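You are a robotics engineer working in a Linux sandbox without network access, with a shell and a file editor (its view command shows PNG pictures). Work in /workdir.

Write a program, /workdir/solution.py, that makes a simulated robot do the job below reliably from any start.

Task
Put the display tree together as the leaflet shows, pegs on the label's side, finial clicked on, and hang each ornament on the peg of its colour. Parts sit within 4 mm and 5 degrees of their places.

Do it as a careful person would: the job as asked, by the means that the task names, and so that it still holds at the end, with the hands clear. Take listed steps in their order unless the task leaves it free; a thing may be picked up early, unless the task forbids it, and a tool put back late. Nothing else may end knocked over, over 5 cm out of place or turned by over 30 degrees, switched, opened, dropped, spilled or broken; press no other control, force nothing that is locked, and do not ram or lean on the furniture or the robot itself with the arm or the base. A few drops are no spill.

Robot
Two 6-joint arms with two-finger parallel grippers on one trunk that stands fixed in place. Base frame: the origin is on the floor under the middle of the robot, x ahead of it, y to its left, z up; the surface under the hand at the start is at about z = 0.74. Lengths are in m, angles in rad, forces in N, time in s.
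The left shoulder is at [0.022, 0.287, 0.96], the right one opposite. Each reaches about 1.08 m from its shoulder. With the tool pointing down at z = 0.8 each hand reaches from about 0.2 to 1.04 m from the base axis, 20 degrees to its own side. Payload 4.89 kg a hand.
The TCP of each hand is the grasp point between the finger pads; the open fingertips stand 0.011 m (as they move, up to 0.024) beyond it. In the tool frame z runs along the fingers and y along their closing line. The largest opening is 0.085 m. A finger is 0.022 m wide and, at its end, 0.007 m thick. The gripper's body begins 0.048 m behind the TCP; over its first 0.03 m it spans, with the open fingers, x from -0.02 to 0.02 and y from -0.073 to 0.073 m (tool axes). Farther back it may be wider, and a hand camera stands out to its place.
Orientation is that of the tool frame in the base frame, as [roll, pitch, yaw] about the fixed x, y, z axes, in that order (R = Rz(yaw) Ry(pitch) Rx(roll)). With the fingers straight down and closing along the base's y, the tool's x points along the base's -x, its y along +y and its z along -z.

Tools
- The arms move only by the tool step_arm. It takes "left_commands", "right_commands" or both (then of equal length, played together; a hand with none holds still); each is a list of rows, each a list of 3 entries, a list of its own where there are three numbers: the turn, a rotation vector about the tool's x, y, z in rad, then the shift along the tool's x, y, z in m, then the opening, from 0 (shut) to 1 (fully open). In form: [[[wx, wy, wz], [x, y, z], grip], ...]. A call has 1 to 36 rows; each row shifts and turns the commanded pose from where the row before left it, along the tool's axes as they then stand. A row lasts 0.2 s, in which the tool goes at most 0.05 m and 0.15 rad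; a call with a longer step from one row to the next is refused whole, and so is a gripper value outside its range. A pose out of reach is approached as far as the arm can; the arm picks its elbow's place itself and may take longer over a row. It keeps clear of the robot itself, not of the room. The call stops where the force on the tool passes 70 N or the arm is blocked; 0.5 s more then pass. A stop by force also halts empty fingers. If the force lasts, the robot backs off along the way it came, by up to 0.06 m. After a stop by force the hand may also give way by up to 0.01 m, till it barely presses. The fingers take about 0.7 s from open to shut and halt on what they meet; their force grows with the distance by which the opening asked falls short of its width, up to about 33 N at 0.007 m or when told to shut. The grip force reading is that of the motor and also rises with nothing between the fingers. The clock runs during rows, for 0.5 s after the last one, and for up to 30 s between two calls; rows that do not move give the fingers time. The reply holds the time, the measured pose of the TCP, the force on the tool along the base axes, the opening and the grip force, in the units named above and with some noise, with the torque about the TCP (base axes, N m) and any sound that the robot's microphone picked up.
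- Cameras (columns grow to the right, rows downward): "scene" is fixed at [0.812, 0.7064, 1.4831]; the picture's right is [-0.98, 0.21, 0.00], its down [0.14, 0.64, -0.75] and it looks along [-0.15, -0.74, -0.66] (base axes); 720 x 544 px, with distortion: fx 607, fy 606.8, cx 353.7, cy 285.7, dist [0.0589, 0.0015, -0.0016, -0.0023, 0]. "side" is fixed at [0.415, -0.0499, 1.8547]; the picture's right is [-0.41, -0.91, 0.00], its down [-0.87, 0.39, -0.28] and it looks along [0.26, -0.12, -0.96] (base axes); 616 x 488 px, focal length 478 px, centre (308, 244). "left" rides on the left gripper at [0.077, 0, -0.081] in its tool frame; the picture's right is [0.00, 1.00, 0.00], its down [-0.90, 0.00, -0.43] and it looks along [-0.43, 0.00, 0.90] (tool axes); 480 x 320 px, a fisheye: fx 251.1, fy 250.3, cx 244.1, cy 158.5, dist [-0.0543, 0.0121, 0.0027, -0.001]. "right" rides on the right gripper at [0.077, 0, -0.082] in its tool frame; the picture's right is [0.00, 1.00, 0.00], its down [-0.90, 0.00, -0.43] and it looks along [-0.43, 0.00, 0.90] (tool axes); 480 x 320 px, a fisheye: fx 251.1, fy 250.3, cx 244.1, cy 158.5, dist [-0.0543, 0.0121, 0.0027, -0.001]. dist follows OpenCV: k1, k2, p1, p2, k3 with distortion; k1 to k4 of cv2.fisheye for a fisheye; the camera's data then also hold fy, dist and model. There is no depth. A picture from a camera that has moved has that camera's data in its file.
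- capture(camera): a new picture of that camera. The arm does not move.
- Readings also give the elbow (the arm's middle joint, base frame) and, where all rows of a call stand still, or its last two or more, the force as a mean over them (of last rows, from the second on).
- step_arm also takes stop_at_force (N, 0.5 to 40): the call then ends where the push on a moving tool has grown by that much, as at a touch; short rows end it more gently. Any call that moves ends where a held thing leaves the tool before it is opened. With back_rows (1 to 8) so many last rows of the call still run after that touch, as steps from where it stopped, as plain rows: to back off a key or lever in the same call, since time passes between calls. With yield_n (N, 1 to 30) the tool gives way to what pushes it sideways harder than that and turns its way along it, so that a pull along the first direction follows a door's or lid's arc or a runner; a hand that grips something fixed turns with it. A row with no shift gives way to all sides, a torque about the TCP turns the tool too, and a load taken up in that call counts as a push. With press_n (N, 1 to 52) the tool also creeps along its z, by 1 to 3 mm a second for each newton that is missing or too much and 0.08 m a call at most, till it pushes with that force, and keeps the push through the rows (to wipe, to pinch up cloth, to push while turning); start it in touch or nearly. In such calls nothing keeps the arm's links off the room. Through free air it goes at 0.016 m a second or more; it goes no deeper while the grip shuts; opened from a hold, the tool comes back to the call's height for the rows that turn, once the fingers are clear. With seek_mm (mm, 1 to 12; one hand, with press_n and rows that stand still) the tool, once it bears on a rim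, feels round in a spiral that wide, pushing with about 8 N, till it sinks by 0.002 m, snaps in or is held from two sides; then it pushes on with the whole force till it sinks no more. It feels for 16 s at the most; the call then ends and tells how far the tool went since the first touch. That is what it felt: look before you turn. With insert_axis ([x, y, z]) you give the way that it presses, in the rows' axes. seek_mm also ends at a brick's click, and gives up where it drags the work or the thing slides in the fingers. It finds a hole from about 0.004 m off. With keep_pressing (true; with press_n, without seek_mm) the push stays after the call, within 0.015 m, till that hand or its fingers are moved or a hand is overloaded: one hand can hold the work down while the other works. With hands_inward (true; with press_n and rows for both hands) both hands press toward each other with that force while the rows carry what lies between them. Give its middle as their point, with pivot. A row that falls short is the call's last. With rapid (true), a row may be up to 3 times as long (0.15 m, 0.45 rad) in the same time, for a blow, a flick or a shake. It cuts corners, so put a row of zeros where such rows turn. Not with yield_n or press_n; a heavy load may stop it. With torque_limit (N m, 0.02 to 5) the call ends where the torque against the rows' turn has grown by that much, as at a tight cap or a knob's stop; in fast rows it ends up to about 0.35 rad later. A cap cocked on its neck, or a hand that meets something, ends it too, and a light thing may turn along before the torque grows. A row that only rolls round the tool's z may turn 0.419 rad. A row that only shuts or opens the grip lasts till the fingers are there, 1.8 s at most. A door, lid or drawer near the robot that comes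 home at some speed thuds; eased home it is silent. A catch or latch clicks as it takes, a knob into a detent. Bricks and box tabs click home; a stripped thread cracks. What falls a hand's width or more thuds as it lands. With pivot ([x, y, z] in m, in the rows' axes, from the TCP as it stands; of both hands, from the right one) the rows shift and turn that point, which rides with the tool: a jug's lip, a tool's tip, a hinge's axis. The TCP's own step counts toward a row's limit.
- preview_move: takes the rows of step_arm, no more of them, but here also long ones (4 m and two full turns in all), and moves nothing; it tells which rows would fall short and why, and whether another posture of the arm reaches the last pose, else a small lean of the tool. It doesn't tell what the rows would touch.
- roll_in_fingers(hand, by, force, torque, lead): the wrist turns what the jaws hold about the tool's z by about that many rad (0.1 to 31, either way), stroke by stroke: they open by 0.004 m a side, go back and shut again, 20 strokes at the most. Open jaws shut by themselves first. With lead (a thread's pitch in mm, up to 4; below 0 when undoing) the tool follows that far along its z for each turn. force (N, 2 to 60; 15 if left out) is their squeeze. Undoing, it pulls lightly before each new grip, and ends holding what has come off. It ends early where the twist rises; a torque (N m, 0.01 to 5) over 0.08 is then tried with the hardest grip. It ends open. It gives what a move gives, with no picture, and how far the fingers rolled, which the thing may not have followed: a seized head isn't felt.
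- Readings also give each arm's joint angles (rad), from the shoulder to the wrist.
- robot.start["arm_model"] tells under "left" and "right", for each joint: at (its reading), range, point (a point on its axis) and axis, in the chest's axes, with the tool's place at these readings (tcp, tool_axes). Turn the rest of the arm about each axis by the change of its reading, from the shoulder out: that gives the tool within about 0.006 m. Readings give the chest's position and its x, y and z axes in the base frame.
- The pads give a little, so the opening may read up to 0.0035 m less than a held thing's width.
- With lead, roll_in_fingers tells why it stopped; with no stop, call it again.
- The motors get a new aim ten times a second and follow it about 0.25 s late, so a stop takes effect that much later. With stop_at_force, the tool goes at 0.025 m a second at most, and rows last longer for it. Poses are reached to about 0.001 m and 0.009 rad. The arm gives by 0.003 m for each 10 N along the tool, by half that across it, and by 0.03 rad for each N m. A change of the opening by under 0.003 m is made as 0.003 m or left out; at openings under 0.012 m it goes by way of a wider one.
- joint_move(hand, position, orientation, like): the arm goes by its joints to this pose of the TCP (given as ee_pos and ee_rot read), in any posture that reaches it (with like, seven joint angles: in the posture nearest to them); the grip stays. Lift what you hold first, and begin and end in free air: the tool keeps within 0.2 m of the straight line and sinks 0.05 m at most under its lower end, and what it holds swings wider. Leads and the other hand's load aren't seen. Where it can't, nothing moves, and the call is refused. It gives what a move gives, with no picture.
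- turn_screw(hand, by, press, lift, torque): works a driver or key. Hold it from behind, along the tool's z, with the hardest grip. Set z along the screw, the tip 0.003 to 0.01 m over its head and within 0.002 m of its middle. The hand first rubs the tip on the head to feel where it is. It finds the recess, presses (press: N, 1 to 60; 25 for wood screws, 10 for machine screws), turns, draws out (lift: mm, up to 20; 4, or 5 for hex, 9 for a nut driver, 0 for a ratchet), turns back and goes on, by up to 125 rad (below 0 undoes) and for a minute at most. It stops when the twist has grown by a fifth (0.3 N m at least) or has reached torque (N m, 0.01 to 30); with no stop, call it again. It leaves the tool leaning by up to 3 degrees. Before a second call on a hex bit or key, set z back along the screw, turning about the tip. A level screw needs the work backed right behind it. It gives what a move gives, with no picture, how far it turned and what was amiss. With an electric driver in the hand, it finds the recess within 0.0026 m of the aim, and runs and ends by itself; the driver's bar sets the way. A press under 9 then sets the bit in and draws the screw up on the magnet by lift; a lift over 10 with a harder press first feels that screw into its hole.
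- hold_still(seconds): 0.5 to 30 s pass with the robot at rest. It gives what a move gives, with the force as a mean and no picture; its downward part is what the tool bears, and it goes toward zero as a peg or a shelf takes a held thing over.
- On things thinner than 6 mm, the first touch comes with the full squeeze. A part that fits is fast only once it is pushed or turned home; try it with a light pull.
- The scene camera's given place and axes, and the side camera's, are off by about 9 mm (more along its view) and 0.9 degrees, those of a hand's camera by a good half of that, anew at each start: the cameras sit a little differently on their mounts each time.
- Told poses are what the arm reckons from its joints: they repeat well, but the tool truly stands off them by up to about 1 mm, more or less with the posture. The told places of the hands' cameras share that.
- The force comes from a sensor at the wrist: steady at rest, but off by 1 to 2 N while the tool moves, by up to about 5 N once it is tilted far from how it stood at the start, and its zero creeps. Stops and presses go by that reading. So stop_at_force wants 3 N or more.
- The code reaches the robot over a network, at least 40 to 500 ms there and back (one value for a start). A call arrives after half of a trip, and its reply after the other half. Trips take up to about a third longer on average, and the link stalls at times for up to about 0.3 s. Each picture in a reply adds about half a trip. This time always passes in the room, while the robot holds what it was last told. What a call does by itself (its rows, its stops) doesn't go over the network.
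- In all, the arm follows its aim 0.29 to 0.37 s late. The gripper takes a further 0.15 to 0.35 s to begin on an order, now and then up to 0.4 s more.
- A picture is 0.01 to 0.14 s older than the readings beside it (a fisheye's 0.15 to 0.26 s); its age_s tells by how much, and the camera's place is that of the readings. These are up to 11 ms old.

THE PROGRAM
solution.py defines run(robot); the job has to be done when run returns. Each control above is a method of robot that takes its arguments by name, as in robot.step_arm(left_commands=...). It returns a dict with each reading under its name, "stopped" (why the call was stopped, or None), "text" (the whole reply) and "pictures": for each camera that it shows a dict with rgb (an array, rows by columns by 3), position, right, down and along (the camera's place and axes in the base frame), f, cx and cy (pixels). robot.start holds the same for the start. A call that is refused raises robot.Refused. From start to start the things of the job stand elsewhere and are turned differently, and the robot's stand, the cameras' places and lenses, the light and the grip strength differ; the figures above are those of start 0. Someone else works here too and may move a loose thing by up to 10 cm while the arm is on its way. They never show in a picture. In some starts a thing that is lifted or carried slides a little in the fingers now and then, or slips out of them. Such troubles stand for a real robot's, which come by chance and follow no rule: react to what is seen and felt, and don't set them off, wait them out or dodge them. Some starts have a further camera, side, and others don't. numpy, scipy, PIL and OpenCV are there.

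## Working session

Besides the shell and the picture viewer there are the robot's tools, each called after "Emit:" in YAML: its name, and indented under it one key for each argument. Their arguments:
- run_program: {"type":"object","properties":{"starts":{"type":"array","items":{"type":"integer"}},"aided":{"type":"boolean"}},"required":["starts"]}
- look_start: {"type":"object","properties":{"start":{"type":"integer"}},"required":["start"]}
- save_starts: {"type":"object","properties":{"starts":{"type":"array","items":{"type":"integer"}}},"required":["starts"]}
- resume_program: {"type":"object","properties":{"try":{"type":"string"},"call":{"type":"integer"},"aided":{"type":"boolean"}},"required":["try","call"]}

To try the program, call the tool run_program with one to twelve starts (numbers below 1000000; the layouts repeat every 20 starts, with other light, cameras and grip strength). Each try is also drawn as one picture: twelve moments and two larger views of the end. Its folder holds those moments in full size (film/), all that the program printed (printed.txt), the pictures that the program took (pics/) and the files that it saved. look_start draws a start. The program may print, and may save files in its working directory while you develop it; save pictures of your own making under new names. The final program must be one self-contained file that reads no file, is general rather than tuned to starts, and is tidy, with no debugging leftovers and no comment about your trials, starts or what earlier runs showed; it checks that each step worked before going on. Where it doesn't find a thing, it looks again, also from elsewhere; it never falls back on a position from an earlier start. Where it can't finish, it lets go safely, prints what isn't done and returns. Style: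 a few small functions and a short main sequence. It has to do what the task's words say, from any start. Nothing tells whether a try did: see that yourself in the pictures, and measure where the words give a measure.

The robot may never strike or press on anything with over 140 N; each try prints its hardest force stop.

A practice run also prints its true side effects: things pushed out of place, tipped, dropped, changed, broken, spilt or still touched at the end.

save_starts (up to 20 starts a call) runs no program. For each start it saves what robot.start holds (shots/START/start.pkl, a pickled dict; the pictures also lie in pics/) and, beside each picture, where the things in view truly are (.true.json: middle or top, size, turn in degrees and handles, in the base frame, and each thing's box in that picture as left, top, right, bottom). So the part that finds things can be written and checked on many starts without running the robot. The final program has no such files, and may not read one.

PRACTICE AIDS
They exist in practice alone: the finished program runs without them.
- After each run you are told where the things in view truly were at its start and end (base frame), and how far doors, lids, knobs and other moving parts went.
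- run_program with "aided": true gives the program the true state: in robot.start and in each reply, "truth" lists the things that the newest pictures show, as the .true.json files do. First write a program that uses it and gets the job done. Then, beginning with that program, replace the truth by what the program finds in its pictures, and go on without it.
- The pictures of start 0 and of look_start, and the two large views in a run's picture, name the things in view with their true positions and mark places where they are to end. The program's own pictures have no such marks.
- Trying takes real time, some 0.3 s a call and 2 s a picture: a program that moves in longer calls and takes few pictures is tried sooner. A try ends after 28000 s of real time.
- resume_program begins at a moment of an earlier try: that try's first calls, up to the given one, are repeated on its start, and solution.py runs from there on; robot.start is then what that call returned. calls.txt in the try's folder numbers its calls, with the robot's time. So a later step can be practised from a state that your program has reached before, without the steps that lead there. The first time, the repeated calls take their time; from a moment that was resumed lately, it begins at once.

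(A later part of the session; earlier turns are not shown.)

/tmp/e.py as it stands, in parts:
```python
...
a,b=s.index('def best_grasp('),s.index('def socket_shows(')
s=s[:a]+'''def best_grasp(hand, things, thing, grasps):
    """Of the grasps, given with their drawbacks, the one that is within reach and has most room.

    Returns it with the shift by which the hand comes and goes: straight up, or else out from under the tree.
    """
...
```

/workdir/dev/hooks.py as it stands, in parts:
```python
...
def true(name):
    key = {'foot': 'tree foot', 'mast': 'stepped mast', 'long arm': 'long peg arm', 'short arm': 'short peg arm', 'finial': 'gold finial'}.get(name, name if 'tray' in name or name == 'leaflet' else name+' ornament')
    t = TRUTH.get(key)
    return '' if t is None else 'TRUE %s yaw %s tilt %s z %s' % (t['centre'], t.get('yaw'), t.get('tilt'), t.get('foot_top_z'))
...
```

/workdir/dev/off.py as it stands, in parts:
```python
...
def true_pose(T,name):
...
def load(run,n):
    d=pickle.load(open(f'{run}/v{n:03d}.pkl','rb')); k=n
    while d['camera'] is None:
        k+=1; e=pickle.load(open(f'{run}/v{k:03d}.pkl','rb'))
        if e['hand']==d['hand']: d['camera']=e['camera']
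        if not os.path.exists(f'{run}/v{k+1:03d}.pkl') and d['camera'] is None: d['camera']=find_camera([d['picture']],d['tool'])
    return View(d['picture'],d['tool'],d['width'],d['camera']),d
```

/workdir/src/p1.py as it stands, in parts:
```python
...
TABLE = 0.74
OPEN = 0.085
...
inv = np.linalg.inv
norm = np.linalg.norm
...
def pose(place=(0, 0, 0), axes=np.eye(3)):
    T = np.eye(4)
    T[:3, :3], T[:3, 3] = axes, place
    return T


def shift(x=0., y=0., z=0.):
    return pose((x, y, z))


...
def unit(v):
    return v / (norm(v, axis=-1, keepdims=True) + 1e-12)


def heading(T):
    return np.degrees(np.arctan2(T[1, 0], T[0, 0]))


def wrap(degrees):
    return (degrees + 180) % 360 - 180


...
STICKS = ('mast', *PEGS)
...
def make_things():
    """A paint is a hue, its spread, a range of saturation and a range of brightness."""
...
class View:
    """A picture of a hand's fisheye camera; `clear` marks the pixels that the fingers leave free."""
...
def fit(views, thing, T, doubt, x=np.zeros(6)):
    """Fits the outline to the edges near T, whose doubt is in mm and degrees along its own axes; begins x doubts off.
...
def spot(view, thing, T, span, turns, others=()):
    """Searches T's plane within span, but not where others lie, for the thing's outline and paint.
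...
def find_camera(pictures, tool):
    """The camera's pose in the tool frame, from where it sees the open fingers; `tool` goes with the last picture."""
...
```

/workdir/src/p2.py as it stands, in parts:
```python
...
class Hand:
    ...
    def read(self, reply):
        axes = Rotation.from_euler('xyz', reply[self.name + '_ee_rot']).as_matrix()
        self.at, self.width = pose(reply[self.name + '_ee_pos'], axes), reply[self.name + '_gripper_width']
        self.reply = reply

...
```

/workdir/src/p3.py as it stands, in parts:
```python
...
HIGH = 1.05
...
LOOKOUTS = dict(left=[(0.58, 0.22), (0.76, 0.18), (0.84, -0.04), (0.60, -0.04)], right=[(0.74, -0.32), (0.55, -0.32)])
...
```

Emit:
run_program:
  starts: [116,117,118,119,120,121,122,123,124,125,126,127]
  aided: false

```text
start 116: the program ran to its end; ended at 901 s after 325 calls; force stops 0; side effects: none; picture: runs/036_start116/film.png
truly, at the start (base frame, m): tree foot middle [0.936, -0.048, 0.755], turned -30.0 degrees; stepped mast middle [0.85, 0.253, 0.755], turned -90.0 degrees; red ornament middle [0.693, -0.378, 0.749], turned -93.0 degrees; orange ornament middle [0.792, -0.343, 0.749], turned -96.0 degrees; yellow ornament middle [0.697, -0.297, 0.749], turned -89.0 degrees; green ornament middle [0.82, -0.244, 0.749], turned 46.0 degrees; long peg arm middle [0.767, 0.225, 0.753], turned -90.0 degrees; blue ornament middle [0.701, -0.218, 0.749], turned -94.0 degrees; purple ornament middle [0.689, -0.457, 0.749], turned -89.0 degrees; pink ornament middle [0.777, -0.46, 0.749], turned -81.0 degrees; short peg arm middle [0.693, 0.225, 0.753], turned -90.0 degrees; gold finial middle [0.85, 0.095, 0.761], turned 90.0 degrees; stick tray middle [0.77, 0.225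, 0.744], turned -90.0 degrees; ornament tray middle [0.747, -0.34, 0.744], turned -93.0 degrees
truly, at the end (base frame, m): tree foot middle [0.769, -0.034, 0.755], turned 0.0 degrees; stepped mast middle [0.769, -0.034, 0.86], turned 180.0 degrees; red ornament middle [0.639, -0.061, 0.833], turned 7.0 degrees; orange ornament middle [0.725, -0.062, 0.833], turned 0.0 degrees; yellow ornament middle [0.811, -0.063, 0.834], turned -1.0 degrees; green ornament middle [0.897, -0.063, 0.834], turned 0.0 degrees; long peg arm middle [0.768, -0.05, 0.861], turned 0.0 degrees; blue ornament middle [0.682, -0.061, 0.923], turned -5.0 degrees; purple ornament middle [0.768, -0.061, 0.923], turned 2.0 degrees; pink ornament middle [0.854, -0.06, 0.923], turned 0.0 degrees; short peg arm middle [0.768, -0.05, 0.951], turned 0.0 degrees; gold finial middle [0.769, -0.034, 0.975], turned 90.0 degrees
The tree is done.

start 117: the program ran to its end; ended at 941 s after 343 calls; force stops 0; side effects: none; picture: runs/036_start117/film.png
truly, at the start (base frame, m): tree foot middle [0.765, -0.048, 0.755], turned -88.0 degrees; stepped mast middle [0.7, 0.253, 0.755], turned -90.0 degrees; red ornament middle [0.541, -0.381, 0.749], turned -84.0 degrees; orange ornament middle [0.64, -0.35, 0.749], turned 37.0 degrees; yellow ornament middle [0.533, -0.301, 0.749], turned -80.0 degrees; green ornament middle [0.768, -0.3, 0.744], turned -97.0 degrees; long peg arm middle [0.617, 0.225, 0.753], turned -90.0 degrees; blue ornament middle [0.524, -0.222, 0.749], turned -85.0 degrees; purple ornament middle [0.55, -0.46, 0.749], turned -80.0 degrees; pink ornament middle [0.632, -0.46, 0.749], turned 164.0 degrees; short peg arm middle [0.543, 0.225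, 0.753], turned -90.0 degrees; gold finial middle [0.7, 0.095, 0.761], turned 90.0 degrees; ornament tray middle [0.589, -0.336, 0.744], turned -84.0 degrees; stick tray middle [0.62, 0.225, 0.744], turned -90.0 degrees; leaflet middle [1.002, -0.34, 0.873], turned -105.0 degrees
truly, at the end (base frame, m): tree foot middle [0.658, -0.019, 0.755], turned 2.0 degrees; stepped mast middle [0.658, -0.019, 0.86], turned -178.0 degrees; red ornament middle [0.53, -0.052, 0.834], turned 12.0 degrees; orange ornament middle [0.616, -0.05, 0.834], turned 3.0 degrees; yellow ornament middle [0.702, -0.047, 0.834], turned 3.0 degrees; green ornament middle [0.787, -0.042, 0.834], turned 1.0 degrees; long peg arm middle [0.658, -0.035, 0.861], turned 2.0 degrees; blue ornament middle [0.572, -0.051, 0.923], turned -9.0 degrees; purple ornament middle [0.659, -0.045, 0.923], turned 4.0 degrees; pink ornament middle [0.745, -0.043, 0.923], turned 5.0 degrees; short peg arm middle [0.658, -0.035, 0.951], turned 2.0 degrees; gold finial middle [0.658, -0.02, 0.975], turned 90.0 degrees; fabric paint caddy middle [0.525, 0.52, 0.753], turned -90.0 degrees; yellow fabric paint middle [0.61, 0.45, 0.779], turned -60.0 degrees; pink fabric paint middle [0.61, 0.515, 0.779], turned -75.0 degrees; ornament tray middle [0.589, -0.336, 0.744], turned -84.0 degrees
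The tree is done.

start 118: the program ran to its end; ended at 1039 s after 444 calls; force stops 0; side effects: none; picture: runs/036_start118/film.png
truly, at the start (base frame, m): tree foot middle [0.865, -0.1, 0.755], turned -90.0 degrees; stepped mast middle [0.782, 0.196, 0.755], turned -92.0 degrees; red ornament middle [0.65, -0.45, 0.749], turned -89.0 degrees; orange ornament middle [0.865, -0.446, 0.744], turned -152.0 degrees; yellow ornament middle [0.65, -0.369, 0.749], turned -86.0 degrees; green ornament middle [0.863, -0.316, 0.744], turned -164.0 degrees; long peg arm middle [0.698, 0.17, 0.753], turned -92.0 degrees; blue ornament middle [0.649, -0.29, 0.749], turned -91.0 degrees; purple ornament middle [0.651, -0.529, 0.749], turned -86.0 degrees; pink ornament middle [0.748, -0.49, 0.749], turned -93.0 degrees; short peg arm middle [0.624, 0.173, 0.753], turned -92.0 degrees; gold finial middle [0.777, 0.038, 0.761], turned 88.0 degrees; stick tray middle [0.701, 0.17, 0.744], turned -92.0 degrees; ornament tray middle [0.703, -0.41, 0.744], turned -89.0 degrees; yellow fabric paint middle [0.71, 0.4, 0.779], turned -60.0 degrees
truly, at the end (base frame, m): tree foot middle [0.647, -0.089, 0.755], turned 0.0 degrees; stepped mast middle [0.647, -0.09, 0.86], turned 180.0 degrees; red ornament middle [0.518, -0.118, 0.833], turned 5.0 degrees; orange ornament middle [0.865, -0.446, 0.744], turned -152.0 degrees; yellow ornament middle [0.69, -0.116, 0.834], turned -10.0 degrees; green ornament middle [0.863, -0.316, 0.744], turned -164.0 degrees; long peg arm middle [0.647, -0.106, 0.861], turned 0.0 degrees; blue ornament middle [0.561, -0.119, 0.923], turned -9.0 degrees; purple ornament middle [0.647, -0.116, 0.923], turned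 1.0 degrees; pink ornament middle [0.733, -0.119, 0.923], turned 2.0 degrees; short peg arm middle [0.647, -0.106, 0.951], turned 0.0 degrees; gold finial middle [0.647, -0.09, 0.975], turned 73.0 degrees
Trying again: the green is out of reach
Trying again: the green is out of reach
Trying again: the green is out of reach
Trying again: the green is out of reach
Trying again: the green is out of reach
Trying again: the green is out of reach
Trying again: the yellow is no longer there
Trying again: the orange is out of reach
Trying again: the orange is out of reach
Trying again: the orange is out of reach
Trying again: the orange is out of reach
Trying again: the orange is out of reach
Trying again: the orange is out of reach
Trying again: the green is out of reach
Trying again: the green is out of reach
Trying again: the green is out of reach
Trying again: the green is out of reach
Trying again: the green is out of reach
Trying again: the green is out of reach
Not on the tree: green, orange

start 119: the program ran to its end; ended at 930 s after 347 calls; force stops 0; side effects: none; picture: runs/036_start119/film.png
truly, at the start (base frame, m): tree foot middle [0.943, -0.044, 0.755], turned -67.0 degrees; stepped mast middle [0.8, 0.204, 0.755], turned -90.0 degrees; red ornament middle [0.668, -0.408, 0.749], turned -87.0 degrees; orange ornament middle [0.851, -0.321, 0.748], turned 125.0 degrees; yellow ornament middle [0.664, -0.327, 0.749], turned -83.0 degrees; green ornament middle [0.749, -0.315, 0.749], turned 18.0 degrees; long peg arm middle [0.716, 0.175, 0.753], turned -90.0 degrees; blue ornament middle [0.66, -0.248, 0.749], turned -89.0 degrees; purple ornament middle [0.672, -0.487, 0.749], turned -84.0 degrees; pink ornament middle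 [0.851, -0.457, 0.749], turned 107.0 degrees; short peg arm middle [0.642, 0.175, 0.753], turned -90.0 degrees; gold finial middle [0.775, -0.057, 0.756], turned 154.0 degrees; ornament tray middle [0.718, -0.365, 0.744], turned -87.0 degrees; stick tray middle [0.72, 0.175, 0.744], turned -90.0 degrees; yellow fabric paint middle [0.71, 0.4, 0.779], turned -60.0 degrees
truly, at the end (base frame, m): tree foot middle [0.776, -0.077, 0.755], turned 4.0 degrees; stepped mast middle [0.776, -0.078, 0.86], turned -176.0 degrees; red ornament middle [0.649, -0.113, 0.834], turned 13.0 degrees; orange ornament middle [0.735, -0.11, 0.834], turned 1.0 degrees; yellow ornament middle [0.821, -0.102, 0.834], turned 4.0 degrees; green ornament middle [0.906, -0.095, 0.834], turned 5.0 degrees; long peg arm middle [0.777, -0.093, 0.861], turned 4.0 degrees; blue ornament middle [0.692, -0.113, 0.923], turned -1.0 degrees; purple ornament middle [0.778, -0.105, 0.923], turned 5.0 degrees; pink ornament middle [0.864, -0.101, 0.923], turned 5.0 degrees; short peg arm middle [0.777, -0.094, 0.951], turned 4.0 degrees; gold finial middle [0.776, -0.078, 0.975], turned 154.0 degrees
The tree is done.

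start 120: the program ran to its end; ended at 946 s after 343 calls; force stops 0; side effects: none; picture: runs/036_start120/film.png
truly, at the start (base frame, m): tree foot middle [0.868, -0.092, 0.755], turned 81.0 degrees; stepped mast middle [0.723, 0.211, 0.755], turned -92.0 degrees; red ornament middle [0.613, -0.365, 0.749], turned -90.0 degrees; orange ornament middle [0.801, -0.369, 0.748], turned 97.0 degrees; yellow ornament middle [0.613, -0.284, 0.749], turned -86.0 degrees; green ornament middle [0.725, -0.207, 0.749], turned -127.0 degrees; long peg arm middle [0.639, 0.185, 0.753], turned -92.0 degrees; blue ornament middle [0.613, -0.205, 0.749], turned -91.0 degrees; purple ornament middle [0.613, -0.444, 0.749], turned -86.0 degrees; pink ornament middle [0.71, -0.405, 0.749], turned -94.0 degrees; short peg arm middle [0.565, 0.187, 0.753], turned -92.0 degrees; gold finial middle [0.729, -0.049, 0.756], turned -126.0 degrees; stick tray middle [0.643, 0.185, 0.744], turned -92.0 degrees; ornament tray middle [0.665, -0.325, 0.744], turned -90.0 degrees
truly, at the end (base frame, m): tree foot middle [0.759, -0.068, 0.755], turned 2.0 degrees; stepped mast middle [0.759, -0.069, 0.86], turned 2.0 degrees; red ornament middle [0.631, -0.102, 0.833], turned 12.0 degrees; orange ornament middle [0.717, -0.1, 0.833], turned 3.0 degrees; yellow ornament middle [0.803, -0.095, 0.834], turned 9.0 degrees; green ornament middle [0.889, -0.091, 0.834], turned 3.0 degrees; long peg arm middle [0.759, -0.085, 0.861], turned 2.0 degrees; blue ornament middle [0.674, -0.101, 0.923], turned -6.0 degrees; purple ornament middle [0.76, -0.094, 0.923], turned 5.0 degrees; pink ornament middle [0.846, -0.093, 0.923], turned 7.0 degrees; short peg arm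 middle [0.76, -0.084, 0.951], turned 2.0 degrees; gold finial middle [0.759, -0.069, 0.975], turned -126.0 degrees; fabric paint caddy middle [0.575, 0.52, 0.753], turned -90.0 degrees
The tree is done.

start 121: the program ran to its end; ended at 900 s after 346 calls; force stops 0; side effects: none; picture: runs/036_start121/film.png
truly, at the start (base frame, m): tree foot middle [0.846, 0.052, 0.755], turned -96.0 degrees; stepped mast middle [0.7, 0.253, 0.755], turned -90.0 degrees; red ornament middle [0.546, -0.387, 0.749], turned -86.0 degrees; orange ornament middle [0.749, -0.198, 0.744], turned -5.0 degrees; yellow ornament middle [0.539, -0.307, 0.749], turned -82.0 degrees; green ornament middle [0.63, -0.227, 0.749], turned 136.0 degrees; long peg arm middle [0.617, 0.225, 0.753], turned -90.0 degrees; blue ornament middle [0.533, -0.228, 0.749], turned -87.0 degrees; purple ornament middle [0.552, -0.466, 0.749], turned -82.0 degrees; pink ornament middle [0.766, -0.403, 0.744], turned -105.0 degrees; short peg arm middle [0.543, 0.225, 0.753], turned -90.0 degrees; gold finial middle [0.7, 0.095, 0.761], turned 90.0 degrees; stick tray middle [0.62, 0.225, 0.744], turned -90.0 degrees; ornament tray middle [0.595, -0.343, 0.744], turned -86.0 degrees; yellow fabric paint middle [0.61, 0.45, 0.779], turned -60.0 degrees; pink fabric paint middle [0.61, 0.515, 0.779], turned -75.0 degrees
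truly, at the end (base frame, m): tree foot middle [0.708, -0.03, 0.755], turned 5.0 degrees; stepped mast middle [0.709, -0.03, 0.86], turned -175.0 degrees; red ornament middle [0.582, -0.07, 0.833], turned 14.0 degrees; orange ornament middle [0.668, -0.062, 0.834], turned 15.0 degrees; yellow ornament middle [0.753, -0.053, 0.834], turned 13.0 degrees; green ornament middle [0.839, -0.047, 0.833], turned 4.0 degrees; long peg arm middle [0.71, -0.046, 0.861], turned 4.0 degrees; blue ornament middle [0.625, -0.067, 0.923], turned -6.0 degrees; purple ornament middle [0.711, -0.058, 0.923], turned 4.0 degrees; pink ornament middle [0.797, -0.05, 0.923], turned 21.0 degrees; short peg arm middle [0.71, -0.046, 0.951], turned 5.0 degrees; gold finial middle [0.709, -0.031, 0.975], turned 91.0 degrees; fabric paint caddy middle [0.525, 0.52, 0.753], turned -90.0 degrees; yellow fabric paint middle [0.61, 0.45, 0.779], turned -60.0 degrees; pink fabric paint middle [0.61, 0.515, 0.779], turned -75.0 degrees; ornament tray middle [0.595, -0.343, 0.744], turned -86.0 degrees
Trying again: the yellow is no longer there
The tree is done.

start 122: the program ran to its end; ended at 960 s after 384 calls; force stops 0; side effects: none; picture: runs/036_start122/film.png
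truly, at the start (base frame, m): tree foot middle [0.804, -0.042, 0.755], turned 10.0 degrees; stepped mast middle [0.696, 0.252, 0.755], turned -88.0 degrees; red ornament middle [0.56, -0.355, 0.749], turned -90.0 degrees; orange ornament middle [0.745, -0.277, 0.748], turned 141.0 degrees; yellow ornament middle [0.56, -0.274, 0.749], turned -86.0 degrees; green ornament middle [0.657, -0.235, 0.749], turned -92.0 degrees; long peg arm middle [0.614, 0.221, 0.753], turned -88.0 degrees; blue ornament middle [0.56, -0.195, 0.749], turned -91.0 degrees; purple ornament middle [0.561, -0.434, 0.749], turned -86.0 degrees; pink ornament middle [0.661, -0.456, 0.75], turned -147.0 degrees; short peg arm middle [0.54, 0.219, 0.753], turned -88.0 degrees; gold finial middle [0.66, -0.111, 0.756], turned -98.0 degrees; ornament tray middle [0.612, -0.315, 0.744], turned -90.0 degrees; stick tray middle [0.617, 0.221, 0.744], turned -88.0 degrees
truly, at the end (base frame, m): tree foot middle [0.758, -0.023, 0.755], turned 1.0 degrees; stepped mast middle [0.758, -0.023, 0.86], turned -179.0 degrees; red ornament middle [0.629, -0.055, 0.833], turned 7.0 degrees; orange ornament middle [0.715, -0.056, 0.834], turned -7.0 degrees; yellow ornament middle [0.801, -0.051, 0.834], turned 1.0 degrees; green ornament middle [0.887, -0.05, 0.834], turned 1.0 degrees; long peg arm middle [0.758, -0.039, 0.861], turned 1.0 degrees; blue ornament middle [0.672, -0.054, 0.923], turned 1.0 degrees; purple ornament middle [0.758, -0.05, 0.923], turned 2.0 degrees; pink ornament middle [0.844, -0.048, 0.923], turned 3.0 degrees; short peg arm middle [0.758, -0.039, 0.951], turned 1.0 degrees; gold finial middle [0.758, -0.023, 0.975], turned -99.0 degrees; fabric paint caddy middle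 [0.525, 0.52, 0.753], turned -90.0 degrees; yellow fabric paint middle [0.61, 0.45, 0.779], turned -60.0 degrees; pink fabric paint middle [0.61, 0.515, 0.779], turned -75.0 degrees
Trying again: the pink is no longer there
The tree is done.

start 123: the program ran to its end; ended at 965 s after 354 calls; force stops 0; side effects: none; picture: runs/036_start123/film.png
truly, at the start (base frame, m): tree foot middle [0.866, -0.091, 0.755], turned 81.0 degrees; stepped mast middle [0.75, 0.254, 0.755], turned -90.0 degrees; red ornament middle [0.574, -0.377, 0.749], turned -90.0 degrees; orange ornament middle [0.807, -0.403, 0.744], turned 161.0 degrees; yellow ornament middle [0.574, -0.297, 0.749], turned -86.0 degrees; green ornament middle [0.679, -0.247, 0.749], turned 97.0 degrees; long peg arm middle [0.666, 0.225, 0.753], turned -90.0 degrees; blue ornament middle [0.574, -0.218, 0.749], turned -91.0 degrees; purple ornament middle [0.574, -0.457, 0.749], turned -86.0 degrees; pink ornament middle [0.695, -0.448, 0.749], turned -178.0 degrees; short peg arm middle [0.592, 0.225, 0.753], turned -90.0 degrees; gold finial middle [0.731, -0.062, 0.756], turned -27.0 degrees; ornament tray middle [0.626, -0.338, 0.744], turned -90.0 degrees; stick tray middle [0.67, 0.225, 0.744], turned -90.0 degrees
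truly, at the end (base frame, m): tree foot middle [0.767, -0.032, 0.755], turned 2.0 degrees; stepped mast middle [0.768, -0.033, 0.86], turned 2.0 degrees; red ornament middle [0.64, -0.066, 0.834], turned 19.0 degrees; orange ornament middle [0.725, -0.061, 0.834], turned 12.0 degrees; yellow ornament middle [0.811, -0.059, 0.834], turned 2.0 degrees; green ornament middle [0.897, -0.054, 0.834], turned 2.0 degrees; long peg arm middle [0.768, -0.048, 0.861], turned 2.0 degrees; blue ornament middle [0.683, -0.063, 0.924], turned -2.0 degrees; purple ornament middle [0.769, -0.06, 0.924], turned 10.0 degrees; pink ornament middle [0.854, -0.057, 0.924], turned 3.0 degrees; short peg arm middle [0.768, -0.049, 0.951], turned 2.0 degrees; gold finial middle [0.768, -0.033, 0.975], turned -27.0 degrees; fabric paint caddy middle [0.575, 0.52, 0.753], turned -90.0 degrees
The tree is done.

start 124: the program ran to its end; ended at 1515 s after 639 calls; force stops 0; side effects: none; picture: runs/036_start124/film.png
truly, at the start (base frame, m): tree foot middle [0.868, -0.104, 0.755], turned -91.0 degrees; stepped mast middle [0.804, 0.197, 0.755], turned -89.0 degrees; red ornament middle [0.653, -0.443, 0.749], turned -87.0 degrees; orange ornament middle [0.756, -0.512, 0.749], turned 178.0 degrees; yellow ornament middle [0.649, -0.362, 0.749], turned -83.0 degrees; green ornament middle [0.736, -0.287, 0.749], turned 40.0 degrees; long peg arm middle [0.721, 0.167, 0.753], turned -89.0 degrees; blue ornament middle [0.645, -0.283, 0.749], turned -88.0 degrees; purple ornament middle [0.657, -0.522, 0.749], turned -83.0 degrees; pink ornament middle [0.844, -0.471, 0.748], turned 120.0 degrees; short peg arm middle [0.647, 0.167, 0.753], turned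 -89.0 degrees; gold finial middle [0.758, -0.044, 0.756], turned 166.0 degrees; ornament tray middle [0.703, -0.4, 0.744], turned -87.0 degrees; stick tray middle [0.724, 0.168, 0.744], turned -89.0 degrees
truly, at the end (base frame, m): tree foot middle [0.868, -0.104, 0.755], turned -91.0 degrees; stepped mast middle [0.868, -0.104, 0.86], turned 89.0 degrees; red ornament middle [0.653, -0.443, 0.749], turned -87.0 degrees; orange ornament middle [0.756, -0.512, 0.749], turned 178.0 degrees; yellow ornament middle [0.649, -0.362, 0.749], turned -83.0 degrees; green ornament middle [0.736, -0.287, 0.749], turned 40.0 degrees; long peg arm middle [0.721, 0.167, 0.753], turned -89.0 degrees; blue ornament middle [0.645, -0.283, 0.749], turned -88.0 degrees; purple ornament middle [0.657, -0.522, 0.749], turned -83.0 degrees; pink ornament middle [0.844, -0.471, 0.748], turned 120.0 degrees; short peg arm middle [0.647, 0.167, 0.753], turned -89.0 degrees; gold finial middle [0.962, 0.165, 0.756], turned 167.0 degrees
Trying again: the foot does not get to its place
Trying again: the foot does not get to its place
Trying again: the foot does not get to its place
Trying again: the foot does not get to its place
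Trying again: the foot does not get to its place
Trying again: the foot does not get to its place
Not on the tree: long arm, short arm, green, yellow, orange, red, pink, purple, blue, finial

start 125: the program ran to its end; ended at 1277 s after 539 calls; force stops 0; side effects: none; picture: runs/036_start125/film.png
truly, at the start (base frame, m): tree foot middle [0.935, -0.055, 0.755], turned -97.0 degrees; stepped mast middle [0.805, 0.188, 0.755], turned -89.0 degrees; red ornament middle [0.663, -0.415, 0.749], turned -90.0 degrees; orange ornament middle [0.752, -0.343, 0.749], turned 66.0 degrees; yellow ornament middle [0.663, -0.334, 0.749], turned -86.0 degrees; green ornament middle [0.858, -0.457, 0.744], turned -168.0 degrees; long peg arm middle [0.722, 0.159, 0.753], turned -89.0 degrees; blue ornament middle [0.663, -0.255, 0.749], turned -91.0 degrees; purple ornament middle [0.663, -0.494, 0.749], turned -86.0 degrees; pink ornament middle [0.852, -0.278, 0.748], turned 118.0 degrees; short peg arm middle [0.648, 0.158, 0.753], turned -89.0 degrees; gold finial middle [0.775, -0.124, 0.756], turned -179.0 degrees; stick tray middle [0.726, 0.159, 0.744], turned -89.0 degrees; ornament tray middle [0.715, -0.375, 0.744], turned -90.0 degrees; yellow fabric paint middle [0.71, 0.4, 0.779], turned -60.0 degrees; pink fabric paint middle [0.71, 0.465, 0.779], turned -75.0 degrees
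truly, at the end (base frame, m): tree foot middle [0.932, -0.054, 0.755], turned -98.0 degrees; stepped mast middle [0.932, -0.053, 0.86], turned 172.0 degrees; red ornament middle [0.663, -0.415, 0.749], turned -90.0 degrees; orange ornament middle [0.752, -0.343, 0.749], turned 66.0 degrees; yellow ornament middle [0.663, -0.334, 0.749], turned -86.0 degrees; green ornament middle [0.858, -0.457, 0.744], turned -168.0 degrees; long peg arm middle [0.722, 0.159, 0.753], turned -89.0 degrees; blue ornament middle [0.663, -0.255, 0.749], turned -91.0 degrees; purple ornament middle [0.663, -0.494, 0.749], turned -86.0 degrees; pink ornament middle [0.852, -0.278, 0.748], turned 118.0 degrees; short peg arm middle [0.648, 0.158, 0.753], turned -89.0 degrees; gold finial middle [0.962, 0.212, 0.756], turned -179.0 degrees
Trying again: the foot does not get to its place
Trying again: the foot does not get to its place
Trying again: the foot does not get to its place
Trying again: the foot does not get to its place
Trying again: the foot does not get to its place
Trying again: the foot does not get to its place
Not on the tree: long arm, short arm, green, yellow, orange, red, pink, purple, blue, finial

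start 126: the program ran to its end; ended at 1027 s after 375 calls; force stops 0; side effects: none; picture: runs/036_start126/film.png
truly, at the start (base frame, m): tree foot middle [0.915, -0.1, 0.755], turned -90.0 degrees; stepped mast middle [0.85, 0.204, 0.755], turned -90.0 degrees; red ornament middle [0.722, -0.424, 0.749], turned -87.0 degrees; orange ornament middle [0.844, -0.41, 0.749], turned 101.0 degrees; yellow ornament middle [0.718, -0.344, 0.749], turned -83.0 degrees; green ornament middle [0.909, -0.279, 0.744], turned -32.0 degrees; long peg arm middle [0.766, 0.175, 0.753], turned -90.0 degrees; blue ornament middle [0.714, -0.265, 0.749], turned -88.0 degrees; purple ornament middle [0.726, -0.504, 0.749], turned -83.0 degrees; pink ornament middle [0.819, -0.504, 0.749], turned 65.0 degrees; short peg arm middle [0.692, 0.175, 0.753], turned -90.0 degrees; gold finial middle [0.811, -0.189, 0.756], turned 65.0 degrees; ornament tray middle [0.772, -0.382, 0.744], turned -87.0 degrees; stick tray middle [0.77, 0.175, 0.744], turned -90.0 degrees
truly, at the end (base frame, m): tree foot middle [0.778, -0.084, 0.755], turned -1.0 degrees; stepped mast middle [0.778, -0.084, 0.86], turned -91.0 degrees; red ornament middle [0.648, -0.109, 0.834], turned 8.0 degrees; orange ornament middle [0.734, -0.111, 0.833], turned -1.0 degrees; yellow ornament middle [0.82, -0.113, 0.833], turned -1.0 degrees; green ornament middle [0.906, -0.115, 0.833], turned -1.0 degrees; long peg arm middle [0.777, -0.1, 0.861], turned -1.0 degrees; blue ornament middle [0.691, -0.11, 0.923], turned -8.0 degrees; purple ornament middle [0.777, -0.11, 0.923], turned 0.0 degrees; pink ornament middle [0.863, -0.113, 0.923], turned -1.0 degrees; short peg arm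 middle [0.777, -0.1, 0.951], turned -1.0 degrees; gold finial middle [0.778, -0.084, 0.975], turned 64.0 degrees
Trying again: the orange is no longer there
The tree is done.

start 127: the program ran to its end; ended at 969 s after 336 calls; force stops 0; side effects: none; picture: runs/036_start127/film.png
truly, at the start (base frame, m): tree foot middle [0.817, -0.076, 0.755], turned 0.0 degrees; stepped mast middle [0.7, 0.203, 0.755], turned -90.0 degrees; red ornament middle [0.555, -0.438, 0.749], turned -88.0 degrees; orange ornament middle [0.766, -0.26, 0.744], turned -106.0 degrees; yellow ornament middle [0.552, -0.358, 0.749], turned -84.0 degrees; green ornament middle [0.766, -0.384, 0.744], turned -45.0 degrees; long peg arm middle [0.617, 0.175, 0.753], turned -90.0 degrees; blue ornament middle [0.549, -0.279, 0.749], turned -89.0 degrees; purple ornament middle [0.558, -0.518, 0.749], turned -84.0 degrees; pink ornament middle [0.659, -0.36, 0.749], turned -4.0 degrees; short peg arm middle [0.543, 0.175, 0.753], turned -90.0 degrees; gold finial middle [0.667, -0.031, 0.756], turned 119.0 degrees; stick tray middle [0.62, 0.175, 0.744], turned -90.0 degrees; ornament tray middle [0.606, -0.396, 0.744], turned -88.0 degrees; yellow fabric paint middle [0.61, 0.4, 0.779], turned -60.0 degrees; pink fabric paint middle [0.61, 0.465, 0.779], turned -75.0 degrees
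truly, at the end (base frame, m): tree foot middle [0.659, -0.079, 0.755], turned 0.0 degrees; stepped mast middle [0.659, -0.079, 0.86], turned 179.0 degrees; red ornament middle [0.53, -0.103, 0.834], turned 10.0 degrees; orange ornament middle [0.616, -0.107, 0.834], turned 8.0 degrees; yellow ornament middle [0.702, -0.107, 0.834], turned 0.0 degrees; green ornament middle [0.788, -0.107, 0.834], turned 0.0 degrees; long peg arm middle [0.659, -0.095, 0.861], turned -1.0 degrees; blue ornament middle [0.573, -0.109, 0.923], turned -14.0 degrees; purple ornament middle [0.659, -0.104, 0.923], turned 1.0 degrees; pink ornament middle [0.745, -0.106, 0.923], turned 5.0 degrees; short peg arm middle [0.659, -0.094, 0.951], turned -1.0 degrees; gold finial middle [0.659, -0.079, 0.975], turned 119.0 degrees; fabric paint caddy middle [0.525, 0.47, 0.753], turned -90.0 degrees; yellow fabric paint middle [0.61, 0.4, 0.779], turned -60.0 degrees; pink fabric paint middle [0.61, 0.465, 0.779], turned -75.0 degrees; orange fabric paint middle [0.61, 0.53, 0.779], turned -90.0 degrees
The tree is done.
```

```bash
cd /workdir && cp -r src src_036 && ls runs/036_start118 runs/036_start118/pics | head -30; head -30 runs/036_start124/calls.txt | cut -c1-200; ls dev; cat dev/off.py; cat dev/t_a.py
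```

```text
runs/036_start118:
calls.txt
film
film.png
pics
printed.txt
solution.py

runs/036_start118/pics:
000_left.json
000_left.png
000_right.json
000_right.png
000_scene.json
000_scene.png
000_side.json
000_side.png
004_right.json
004_right.png
006_right.json
006_right.png
010_left.json
010_left.png
013_left.json
013_left.png
015_left.json
015_left.png
018_left.json
018_left.png
021_left.json
1 3.7 s step_arm
2 6.5 s step_arm
3 6.5 s capture
4 9.3 s step_arm
5 9.4 s capture
6 15.9 s step_arm
7 19.2 s step_arm
8 19.3 s capture
9 22.1 s step_arm
10 22.1 s capture
11 25.1 s step_arm
12 25.2 s capture
13 27.8 s step_arm
14 27.9 s capture
15 41.0 s step_arm
16 41.0 s capture
17 48.5 s step_arm
18 48.6 s capture
19 52.2 s step_arm
20 52.3 s capture
21 54.4 s step_arm
22 56.8 s step_arm
23 58.5 s step_arm
24 62.0 s step_arm
25 65.2 s step_arm
26 67.5 s step_arm
27 69.0 s step_arm
28 75.2 s step_arm
29 75.2 s capture
30 78.7 s step_arm
base.py
cal0.py
cal1.pkl
cam.py
cams.pkl
ctx.sh
deaf.py
drops.py
drops_cfg.py
ed.py
exp.py
exp_arm.py
exp_follow.py
exp_orn.py
exp_short.py
geo.py
geo2.pkl
geo2.py
hooks.py
kin.py
lean.py
lg.sh
mont.py
mounts.pkl
neardrop.py
off.py
only_finial.py
overview.py
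show.py
st.py
t_a.py
t_b.py
t_c.py
t_cal.py
t_dot.py
t_edge.py
t_face.py
t_fin.py
t_fing.py
t_foot2.py
t_footv.py
t_gr.py
t_hue.py
t_lean.py
t_pad.py
t_plan.py
t_plan2.py
t_q.py
t_refit.py
t_rehang.py
t_ring.py
t_ring2.py
t_ring3.py
t_ring4.py
t_sock.py
t_spot.py
t_thread.py
t_up.py
tab.py
verdict.py
vis.py
win.py
import sys,pickle,time,glob,os
exec(open('/workdir/src/p1.py').read())
def view(f,camera):
    r=pickle.load(open(f,'rb')); return View(list(r['pictures'].values())[0],r['tool'],r['width'],camera)
def fmt(T): return f"{np.round(T[:3,3]*1e3,1)} {np.round(Rotation.from_matrix(T[:3,:3]).as_euler('ZYX',degrees=True),1)}"
def true_pose(T,name):
    key={'foot':'tree foot','mast':'stepped mast','long arm':'long peg arm','short arm':'short peg arm','finial':'gold finial'}.get(name,name if 'tray' in name or name=='leaflet' else name+' ornament')
    t=T[key]; P=shift(*t['centre'])@turn(Z,t['yaw'])
    if name=='foot': return P@shift(z=.015)
    if name=='leaflet': return P@shift(0,-.096,-.133)
    if name=='mast': return P@shift(-.0065)
    if 'arm' in name: return P@shift(0,.0155,.008)
    if name=='finial': return P@shift(z=.0017)
    if 'tray' in name: return P@shift(z=.0045)
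    return P@turn(Z,90)@shift(-.0095,0,.0045)
def draw(v,items=(),scale=2):
    im=(255*v.rgb[...,::-1]**0.7).astype(np.uint8).copy()
    im=cv2.resize(im,None,fx=scale,fy=scale,interpolation=cv2.INTER_CUBIC)
    c,_=cv2.findContours(cv2.resize(v.clear,None,fx=scale,fy=scale,interpolation=cv2.INTER_NEAREST),cv2.RETR_LIST,cv2.CHAIN_APPROX_NONE); cv2.drawContours(im,c,-1,(0,0,255),1)
    for th,T in items:
        for p in (v.pixels(carry(T,th.edges(T,v.pose[:3,3])[0]))+.5)*scale-.5: cv2.circle(im,tuple(np.round(p*16).astype(int)),12,(0,255,0),-1,cv2.LINE_AA,4)
    return im
def mont(ims,cols,f='/workdir/view/a.png'):
    ims=list(ims)
    while len(ims)%cols: ims.append(ims[0]*0)
    cv2.imwrite(f,np.vstack([np.hstack(ims[i:i+cols]) for i in range(0,len(ims),cols)]))
def load(run,n):
    d=pickle.load(open(f'{run}/v{n:03d}.pkl','rb')); k=n
    while d['camera'] is None:
        k+=1; e=pickle.load(open(f'{run}/v{k:03d}.pkl','rb'))
        if e['hand']==d['hand']: d['camera']=e['camera']
        if not os.path.exists(f'{run}/v{k+1:03d}.pkl') and d['camera'] is None: d['camera']=find_camera([d['picture']],d['tool'])
    return View(d['picture'],d['tool'],d['width'],d['camera']),d
exec(open('/workdir/dev/off.py').read())
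ims=[]
for a in sys.argv[2:]:
    r,n,*c=a.split(':'); v,d=load(glob.glob('/workdir/runs/'+r+'*')[0],int(n)); im=draw(v,[],3 if c else 1)
    if c: x,y=[int(k)*3 for k in c[0].split(',')]; im=im[y:y+320,x:x+480].copy()
    cv2.putText(im,a,(4,14),0,.5,(0,255,255)); ims.append(im)
mont(ims,int(sys.argv[1]))
```

```bash
cd /workdir && ls runs/036_start124/pics | head -30; cat runs/036_start124/pics/004_right.json; echo; cat dev/t_spot.py; python3 - <<'E'
import cv2,numpy as np
rows=[]
for s in (118,124,125):
    import glob
    fs=sorted(f for f in glob.glob('runs/036_start%d/pics/*.png'%s) if not f.split('/')[-1].startswith('000'))[:6]
    print(s,[f.split('/')[-1] for f in fs])
    ims=[cv2.imread(f) for f in fs]
    rows.append(np.hstack([ims[0],ims[1],ims[2],ims[3]]))
cv2.imwrite('view/a.png',np.vstack(rows))
E
```

```text
000_left.json
000_left.png
000_right.json
000_right.png
000_scene.json
000_scene.png
000_side.json
000_side.png
004_right.json
004_right.png
006_right.json
006_right.png
010_left.json
010_left.png
013_left.json
013_left.png
015_left.json
015_left.png
018_left.json
018_left.png
021_left.json
021_left.png
024_left.json
024_left.png
026_left.json
026_left.png
039_left.json
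039_left.png
041_left.json
041_left.png
{"position": [0.6639, -0.3192, 1.1318], "right": [-0.0002, 1.0, 0.0027], "down": [0.9025, -0.0011, 0.4306], "along": [0.4307, 0.0025, -0.9025], "f": 251.1, "cx": 244.1, "cy": 158.5, "fy": 250.3, "dist": [-0.0543, 0.0121, 0.0027, -0.001], "model": "fisheye", "age_s": 0.221}
exec(open('/workdir/dev/off.py').read())
from multiprocessing import Pool
th=make_things(); cams=pickle.load(open('/workdir/dev/cams.pkl','rb')); names=sys.argv[1:] or list(th)
def job(s):
    d=f'/workdir/runs/011_start{s}'; T=pickle.load(open(d+'/truth.pkl','rb')); out=[]
    for n in 'sl0 sl1 sl2 sl3 sr0 sr1'.split():
        v=view(f'{d}/{n}.pkl',cams[s,n[1]])
        for k in names:
            t=th[k]
            if (k in HUES or k in('ornament tray','leaflet'))!=(n[1]=='r'): continue
            t0=time.time(); C=shift(*((.745,.05) if n[1]=='l' else (.695,-.35)),TABLE+t.rest); span=.28
            if k=='leaflet': C=shift(.975,-.35,TABLE); span=.17
            P,sc=spot(v,t,C,span,t.turns,2.5*MM); G=true_pose(T,k); P,q=fit([v],t,P,(3,3,2,.5,.5,4))
            e=norm((P-G)[:2,3]); a=wrap(heading(P)-heading(G)); a=0 if k=='finial' else wrap(2*a)/2 if k=='foot' else a
            out.append((s,n,k,sc,e,a,time.time()-t0,q))
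    return out
if __name__=='__main__':
    R=sum(Pool(2).map(job,range(20,30)),[]); pickle.dump(R,open('/tmp/R.pkl','wb'))
    for k in names:
        r=[x for x in R if x[2]==k]; bad=[x for x in r if x[4]>=.025 or abs(x[5])>30]
        best=[max([x for x in r if x[0]==s],key=lambda x:x[3]) for s in range(20,30)]
        print(k,'best/start',np.round(sorted(b[3] for b in best),2),'q',round(min(b[7] for b in best),2),'err',round(max(b[4] for b in best)*1e3),'ang',round(max(abs(b[5]) for b in best)),'bad',[(x[0],x[1],round(float(x[3]),2),round(float(x[7]),2)) for x in sorted(bad,key=lambda x:x[3])[-3:]],'t %.2f'%np.mean([x[6] for x in r]))
118 ['004_right.png', '006_right.png', '010_left.png', '013_left.png', '015_left.png', '018_left.png']
124 ['004_right.png', '006_right.png', '010_left.png', '013_left.png', '015_left.png', '018_left.png']
125 ['004_right.png', '006_right.png', '010_left.png', '013_left.png', '015_left.png', '018_left.png']
```

View /workdir/view/a.png

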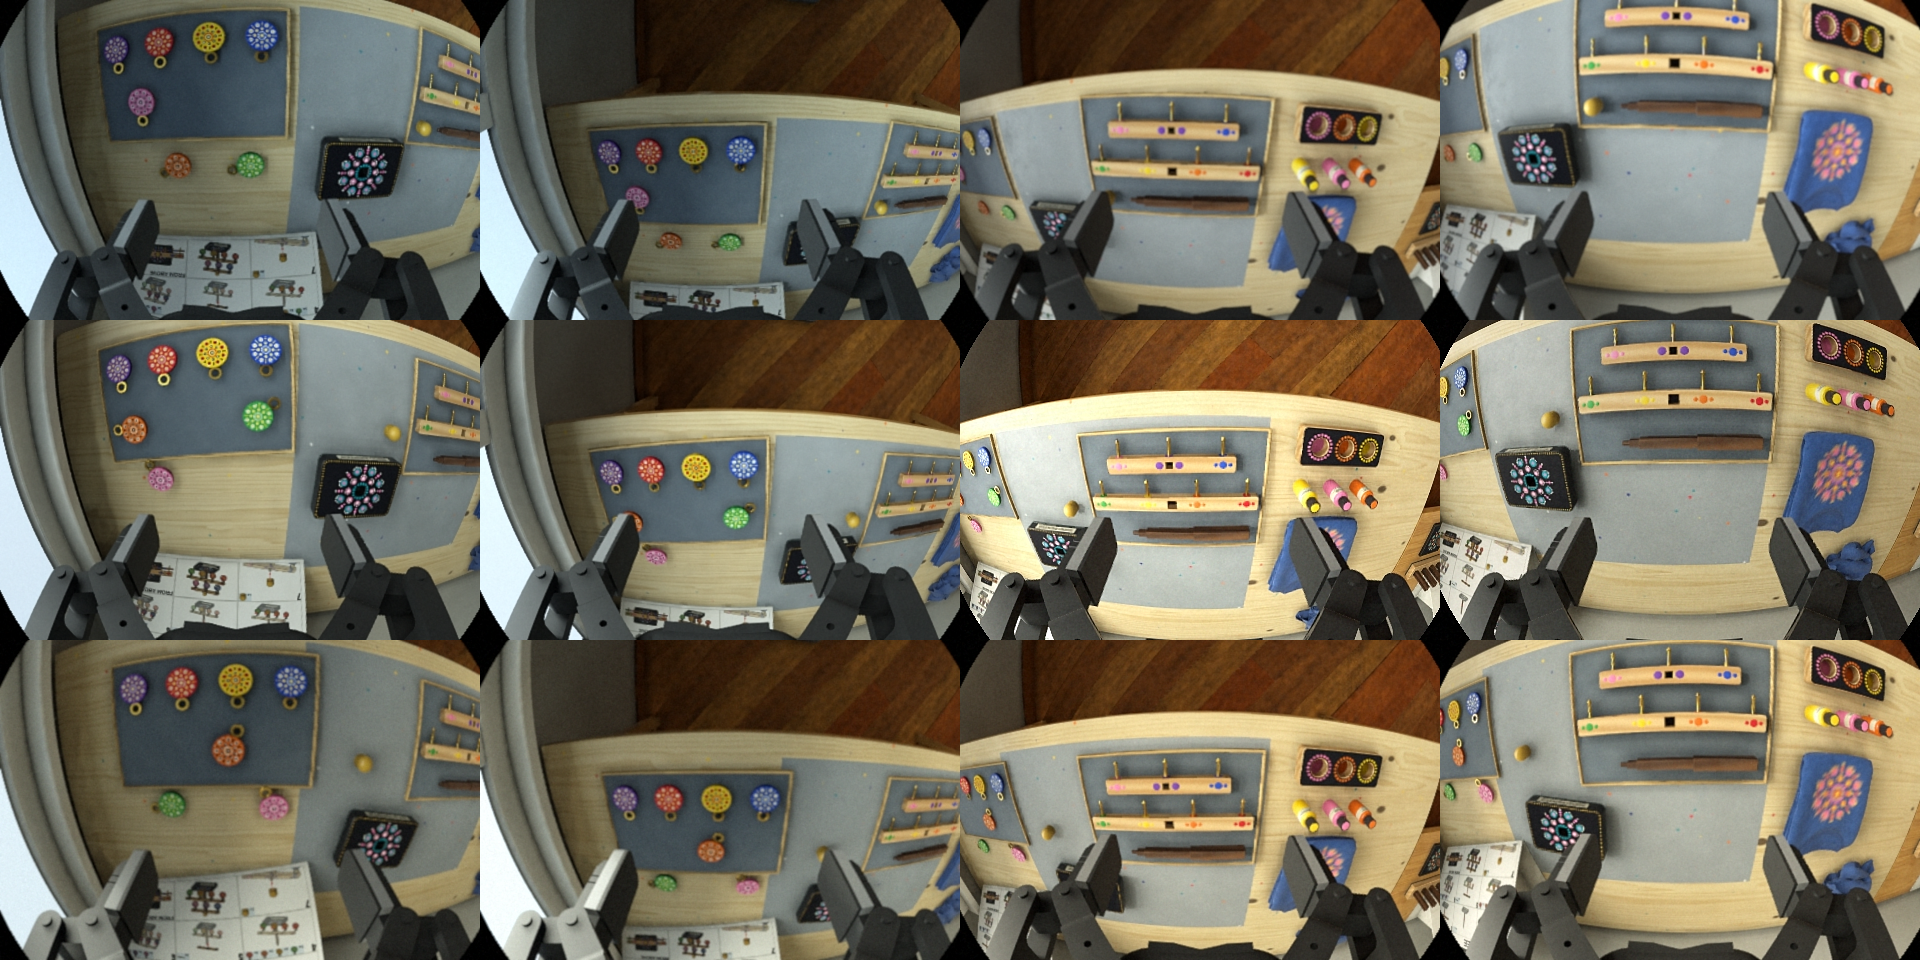

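```bash
cd /workdir && cat > dev/sv.py <<'E'
# survey data set from the pics of all runs
exec(open('/workdir/dev/off.py').read())
import json,re
exec(''.join(open('/workdir/src/p%d.py'%k).read() for k in (2,3)))
def pic(f):
    p=json.load(open(f[:-4]+'.json')); p['rgb']=cv2.imread(f)[...,::-1].copy(); return p
def tool_of(p,side):
    C=pose(p['position'],Rotation.from_matrix(np.column_stack([p[a] for a in ('right','down','along')])).as_matrix())
    return C@inv(pose((0.077,0,-0.0815),np.column_stack([Y,unit(np.array([-.9025,0,-.4306])),unit(np.array([-.4306,0,.9025]))])))
def shots(d):
    out={}
    for side in ('right','left'):
        fs=sorted(f for f in glob.glob(d+'/pics/*_%s.png'%side) if not os.path.basename(f).startswith('000'))
        ps=[pic(f) for f in fs[:14]]; got=[]
        for x,y in LOOKOUTS[side]:
            got+=[p for p in ps if abs(tool_of(p,side)[1,3]-y)<.003 and abs(tool_of(p,side)[2,3]-HIGH)<.003 and -.2<tool_of(p,side)[0,3]-x<.003 and not any(p is g for g in got)][:1]
        if len(got)<len(LOOKOUTS[side]): return None
        cam=find_camera(got,tool_of(got[-1],side)); out[side]=([(p,tool_of(p,side)) for p in got],cam)
    return out
if __name__=='__main__':
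    from multiprocessing import Pool
    D=pickle.load(open('/workdir/dev/surveys.pkl','rb')) if os.path.exists('/workdir/dev/surveys.pkl') else {}
    todo={}
    for d in sorted(glob.glob('/workdir/runs/0*_start*')):
        s=int(d.split('start')[1])
        if s not in D and int(os.path.basename(d)[:3])>=12 and len(glob.glob(d+'/pics/*.png'))>8: todo[s]=d
    for s,r in zip(todo,Pool(2).map(shots,todo.values())):
        if r: D[s]=r
    pickle.dump(D,open('/workdir/dev/surveys.pkl','wb')); print(len(D),sorted(D),'left out',sorted(set(todo)-set(D)))
E
nproc; time python3 dev/sv.py; ls runs/011_start20 | head -30; ls shots | head -30
```

```text
2
69 [20, 21, 22, 24, 25, 26, 27, 28, 29, 30, 31, 32, 33, 34, 35, 36, 37, 38, 39, 40, 41, 42, 43, 44, 47, 48, 50, 52, 53, 54, 56, 58, 59, 61, 62, 63, 64, 66, 67, 68, 69, 71, 100, 101, 102, 103, 104, 105, 106, 107, 108, 109, 110, 111, 112, 113, 114, 115, 116, 117, 118, 119, 120, 121, 122, 123, 124, 125, 126] left out [1, 23, 127]
calls.txt
cl0.pkl
cl1.pkl
cl2.pkl
cl3.pkl
cl4.pkl
cr0.pkl
cr1.pkl
cr2.pkl
cr3.pkl
cr4.pkl
film
film.png
log.txt
pics
printed.txt
sl0.pkl
sl1.pkl
sl2.pkl
sl3.pkl
solution.py
sr0.pkl
sr1.pkl
truth.pkl
0
1
10
11
12
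13
14
15
16
17
18
19
2
3
4
5
6
7
8
9
real	1m23.999s
user	2m25.544s
sys	0m12.321s
```

```bash
cd /workdir && cat > dev/t_sv.py <<'E'
src=open('/workdir/dev/sv.py').read().split("if __name__")[0]; exec(src)
from multiprocessing import Pool
D=pickle.load(open('/workdir/dev/surveys.pkl','rb'))
TR={}
for s in range(20):
    TR[s]={}
    for f in glob.glob('/workdir/shots/%d/pics/*.true.json'%s):
        j=json.load(open(f)); j=j if isinstance(j,list) else j.get('things',j)
        for t in j: TR[s][t['name']]=t
for d in sorted(glob.glob('/workdir/runs/011_start*')):
    TR[int(d.split('start')[1])%20].update(pickle.load(open(d+'/truth.pkl','rb')))
def views_of(s,side): return [View(p,T,OPEN,D[s][side][1]) for p,T in D[s][side][0]]
def err(s,name,P):
    try: G=true_pose(TR[s%20],name)
    except KeyError: return np.nan,np.nan
    a=wrap(heading(P)-heading(G)); a=0 if name=='finial' else wrap(2*a)/2 if name=='foot' else a
    return norm((P-G)[:2,3])*1e3,a
def job(s):
    th=make_things(); out=[]
    for name in NAMES:
        side='left' if name in ('stick tray','foot',*STICKS,'finial') else 'right'; t=th[name]
        x,y=np.mean(LOOKOUTS[side],0)+(0.33 if name=='leaflet' else 0.05,-0.03)
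        for k,v in enumerate(views_of(s,side)):
            P,sc=spot(v,t,shift(x,y,TABLE+t.rest),0.17 if name=='leaflet' else 0.28,t.turns); P,q=fit([v],t,P,(3,3,2,.5,.5,4))
            out.append((s,name,k,sc,q,*err(s,name,P),P))
    return out
def report(R):
    for n in NAMES:
        r=[x for x in R if x[1]==n]; best=[max([x for x in r if x[0]==s],key=lambda x:x[3]) for s in sorted({x[0] for x in r})]
        wrong=lambda x:x[5]>15 or abs(x[6])>20
        print(n,'best/start pct',np.round(np.percentile([b[3] for b in best],[0,5,25,50,100]),2),'q',np.round(np.percentile([b[4] for b in best],[0,5,50]),2),'nan',sum(np.isnan(b[5]) for b in best))
        print('   WRONG',[(b[0],b[2],round(float(b[3]),2),round(float(b[4]),2),round(b[5]),round(b[6])) for b in best if wrong(b)])
        print('   top false',[(b[0],b[2],round(float(b[3]),2),round(float(b[4]),2),round(b[5])) for b in sorted(filter(wrong,r),key=lambda b:-b[3])[:5]])
        m=sorted((max([x[3] for x in r if x[0]==b[0] and wrong(x)],default=0)/b[3],b[0]) for b in best)[-6:]; print('   ratio',[(s,round(float(a),2)) for a,s in m])
if __name__=='__main__':
    NAMES=sys.argv[1:]; R=sum(Pool(2).map(job,sorted(D)),[]); pickle.dump(R,open('/tmp/R.pkl','wb')); report(R)
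E
time python3 dev/t_sv.py "stick tray" "ornament tray" leaflet
```

```text
stick tray best/start pct [0.17 0.2  0.26 0.28 0.33] q [0.55 0.6  0.81] nan 0
   WRONG [(101, 0, 0.29, 0.55, 230, 0), (124, 1, 0.3, 0.58, 232, -1), (125, 1, 0.29, 0.59, 232, 0)]
   top false [(124, 1, 0.3, 0.58, 232), (101, 0, 0.29, 0.55, 230), (125, 1, 0.29, 0.59, 232), (124, 2, 0.25, 0.51, 233), (125, 2, 0.25, 0.54, 232)]
   ratio [(44, 0.72), (115, 0.73), (105, 0.96), (101, 1.0), (124, 1.0), (125, 1.0)]
ornament tray best/start pct [0.17 0.21 0.23 0.25 0.29] q [0.45 0.46 0.57] nan 0
   WRONG []
   top false []
   ratio [(121, 0.0), (122, 0.0), (123, 0.0), (124, 0.0), (125, 0.0), (126, 0.0)]
leaflet best/start pct [0.1  0.15 0.19 0.23 0.33] q [0.16 0.78 0.96] nan 25
   WRONG [(20, 0, 0.19, 0.61, 89, 1), (43, 0, 0.17, 0.92, 52, 0), (48, 0, 0.1, 0.16, 108, 12), (66, 0, 0.22, 0.84, 20, 0), (103, 0, 0.18, 0.78, 38, 0), (126, 0, 0.16, 0.82, 45, 0)]
   top false [(66, 0, 0.22, 0.84, 20), (26, 0, 0.22, 0.86, 43), (102, 0, 0.22, 0.82, 19), (120, 0, 0.2, 0.53, 119), (42, 0, 0.19, 0.95, 27)]
   ratio [(20, 1.0), (43, 1.0), (48, 1.0), (66, 1.0), (103, 1.0), (126, 1.0)]
real	0m57.894s
user	1m46.775s
sys	0m3.362s
```

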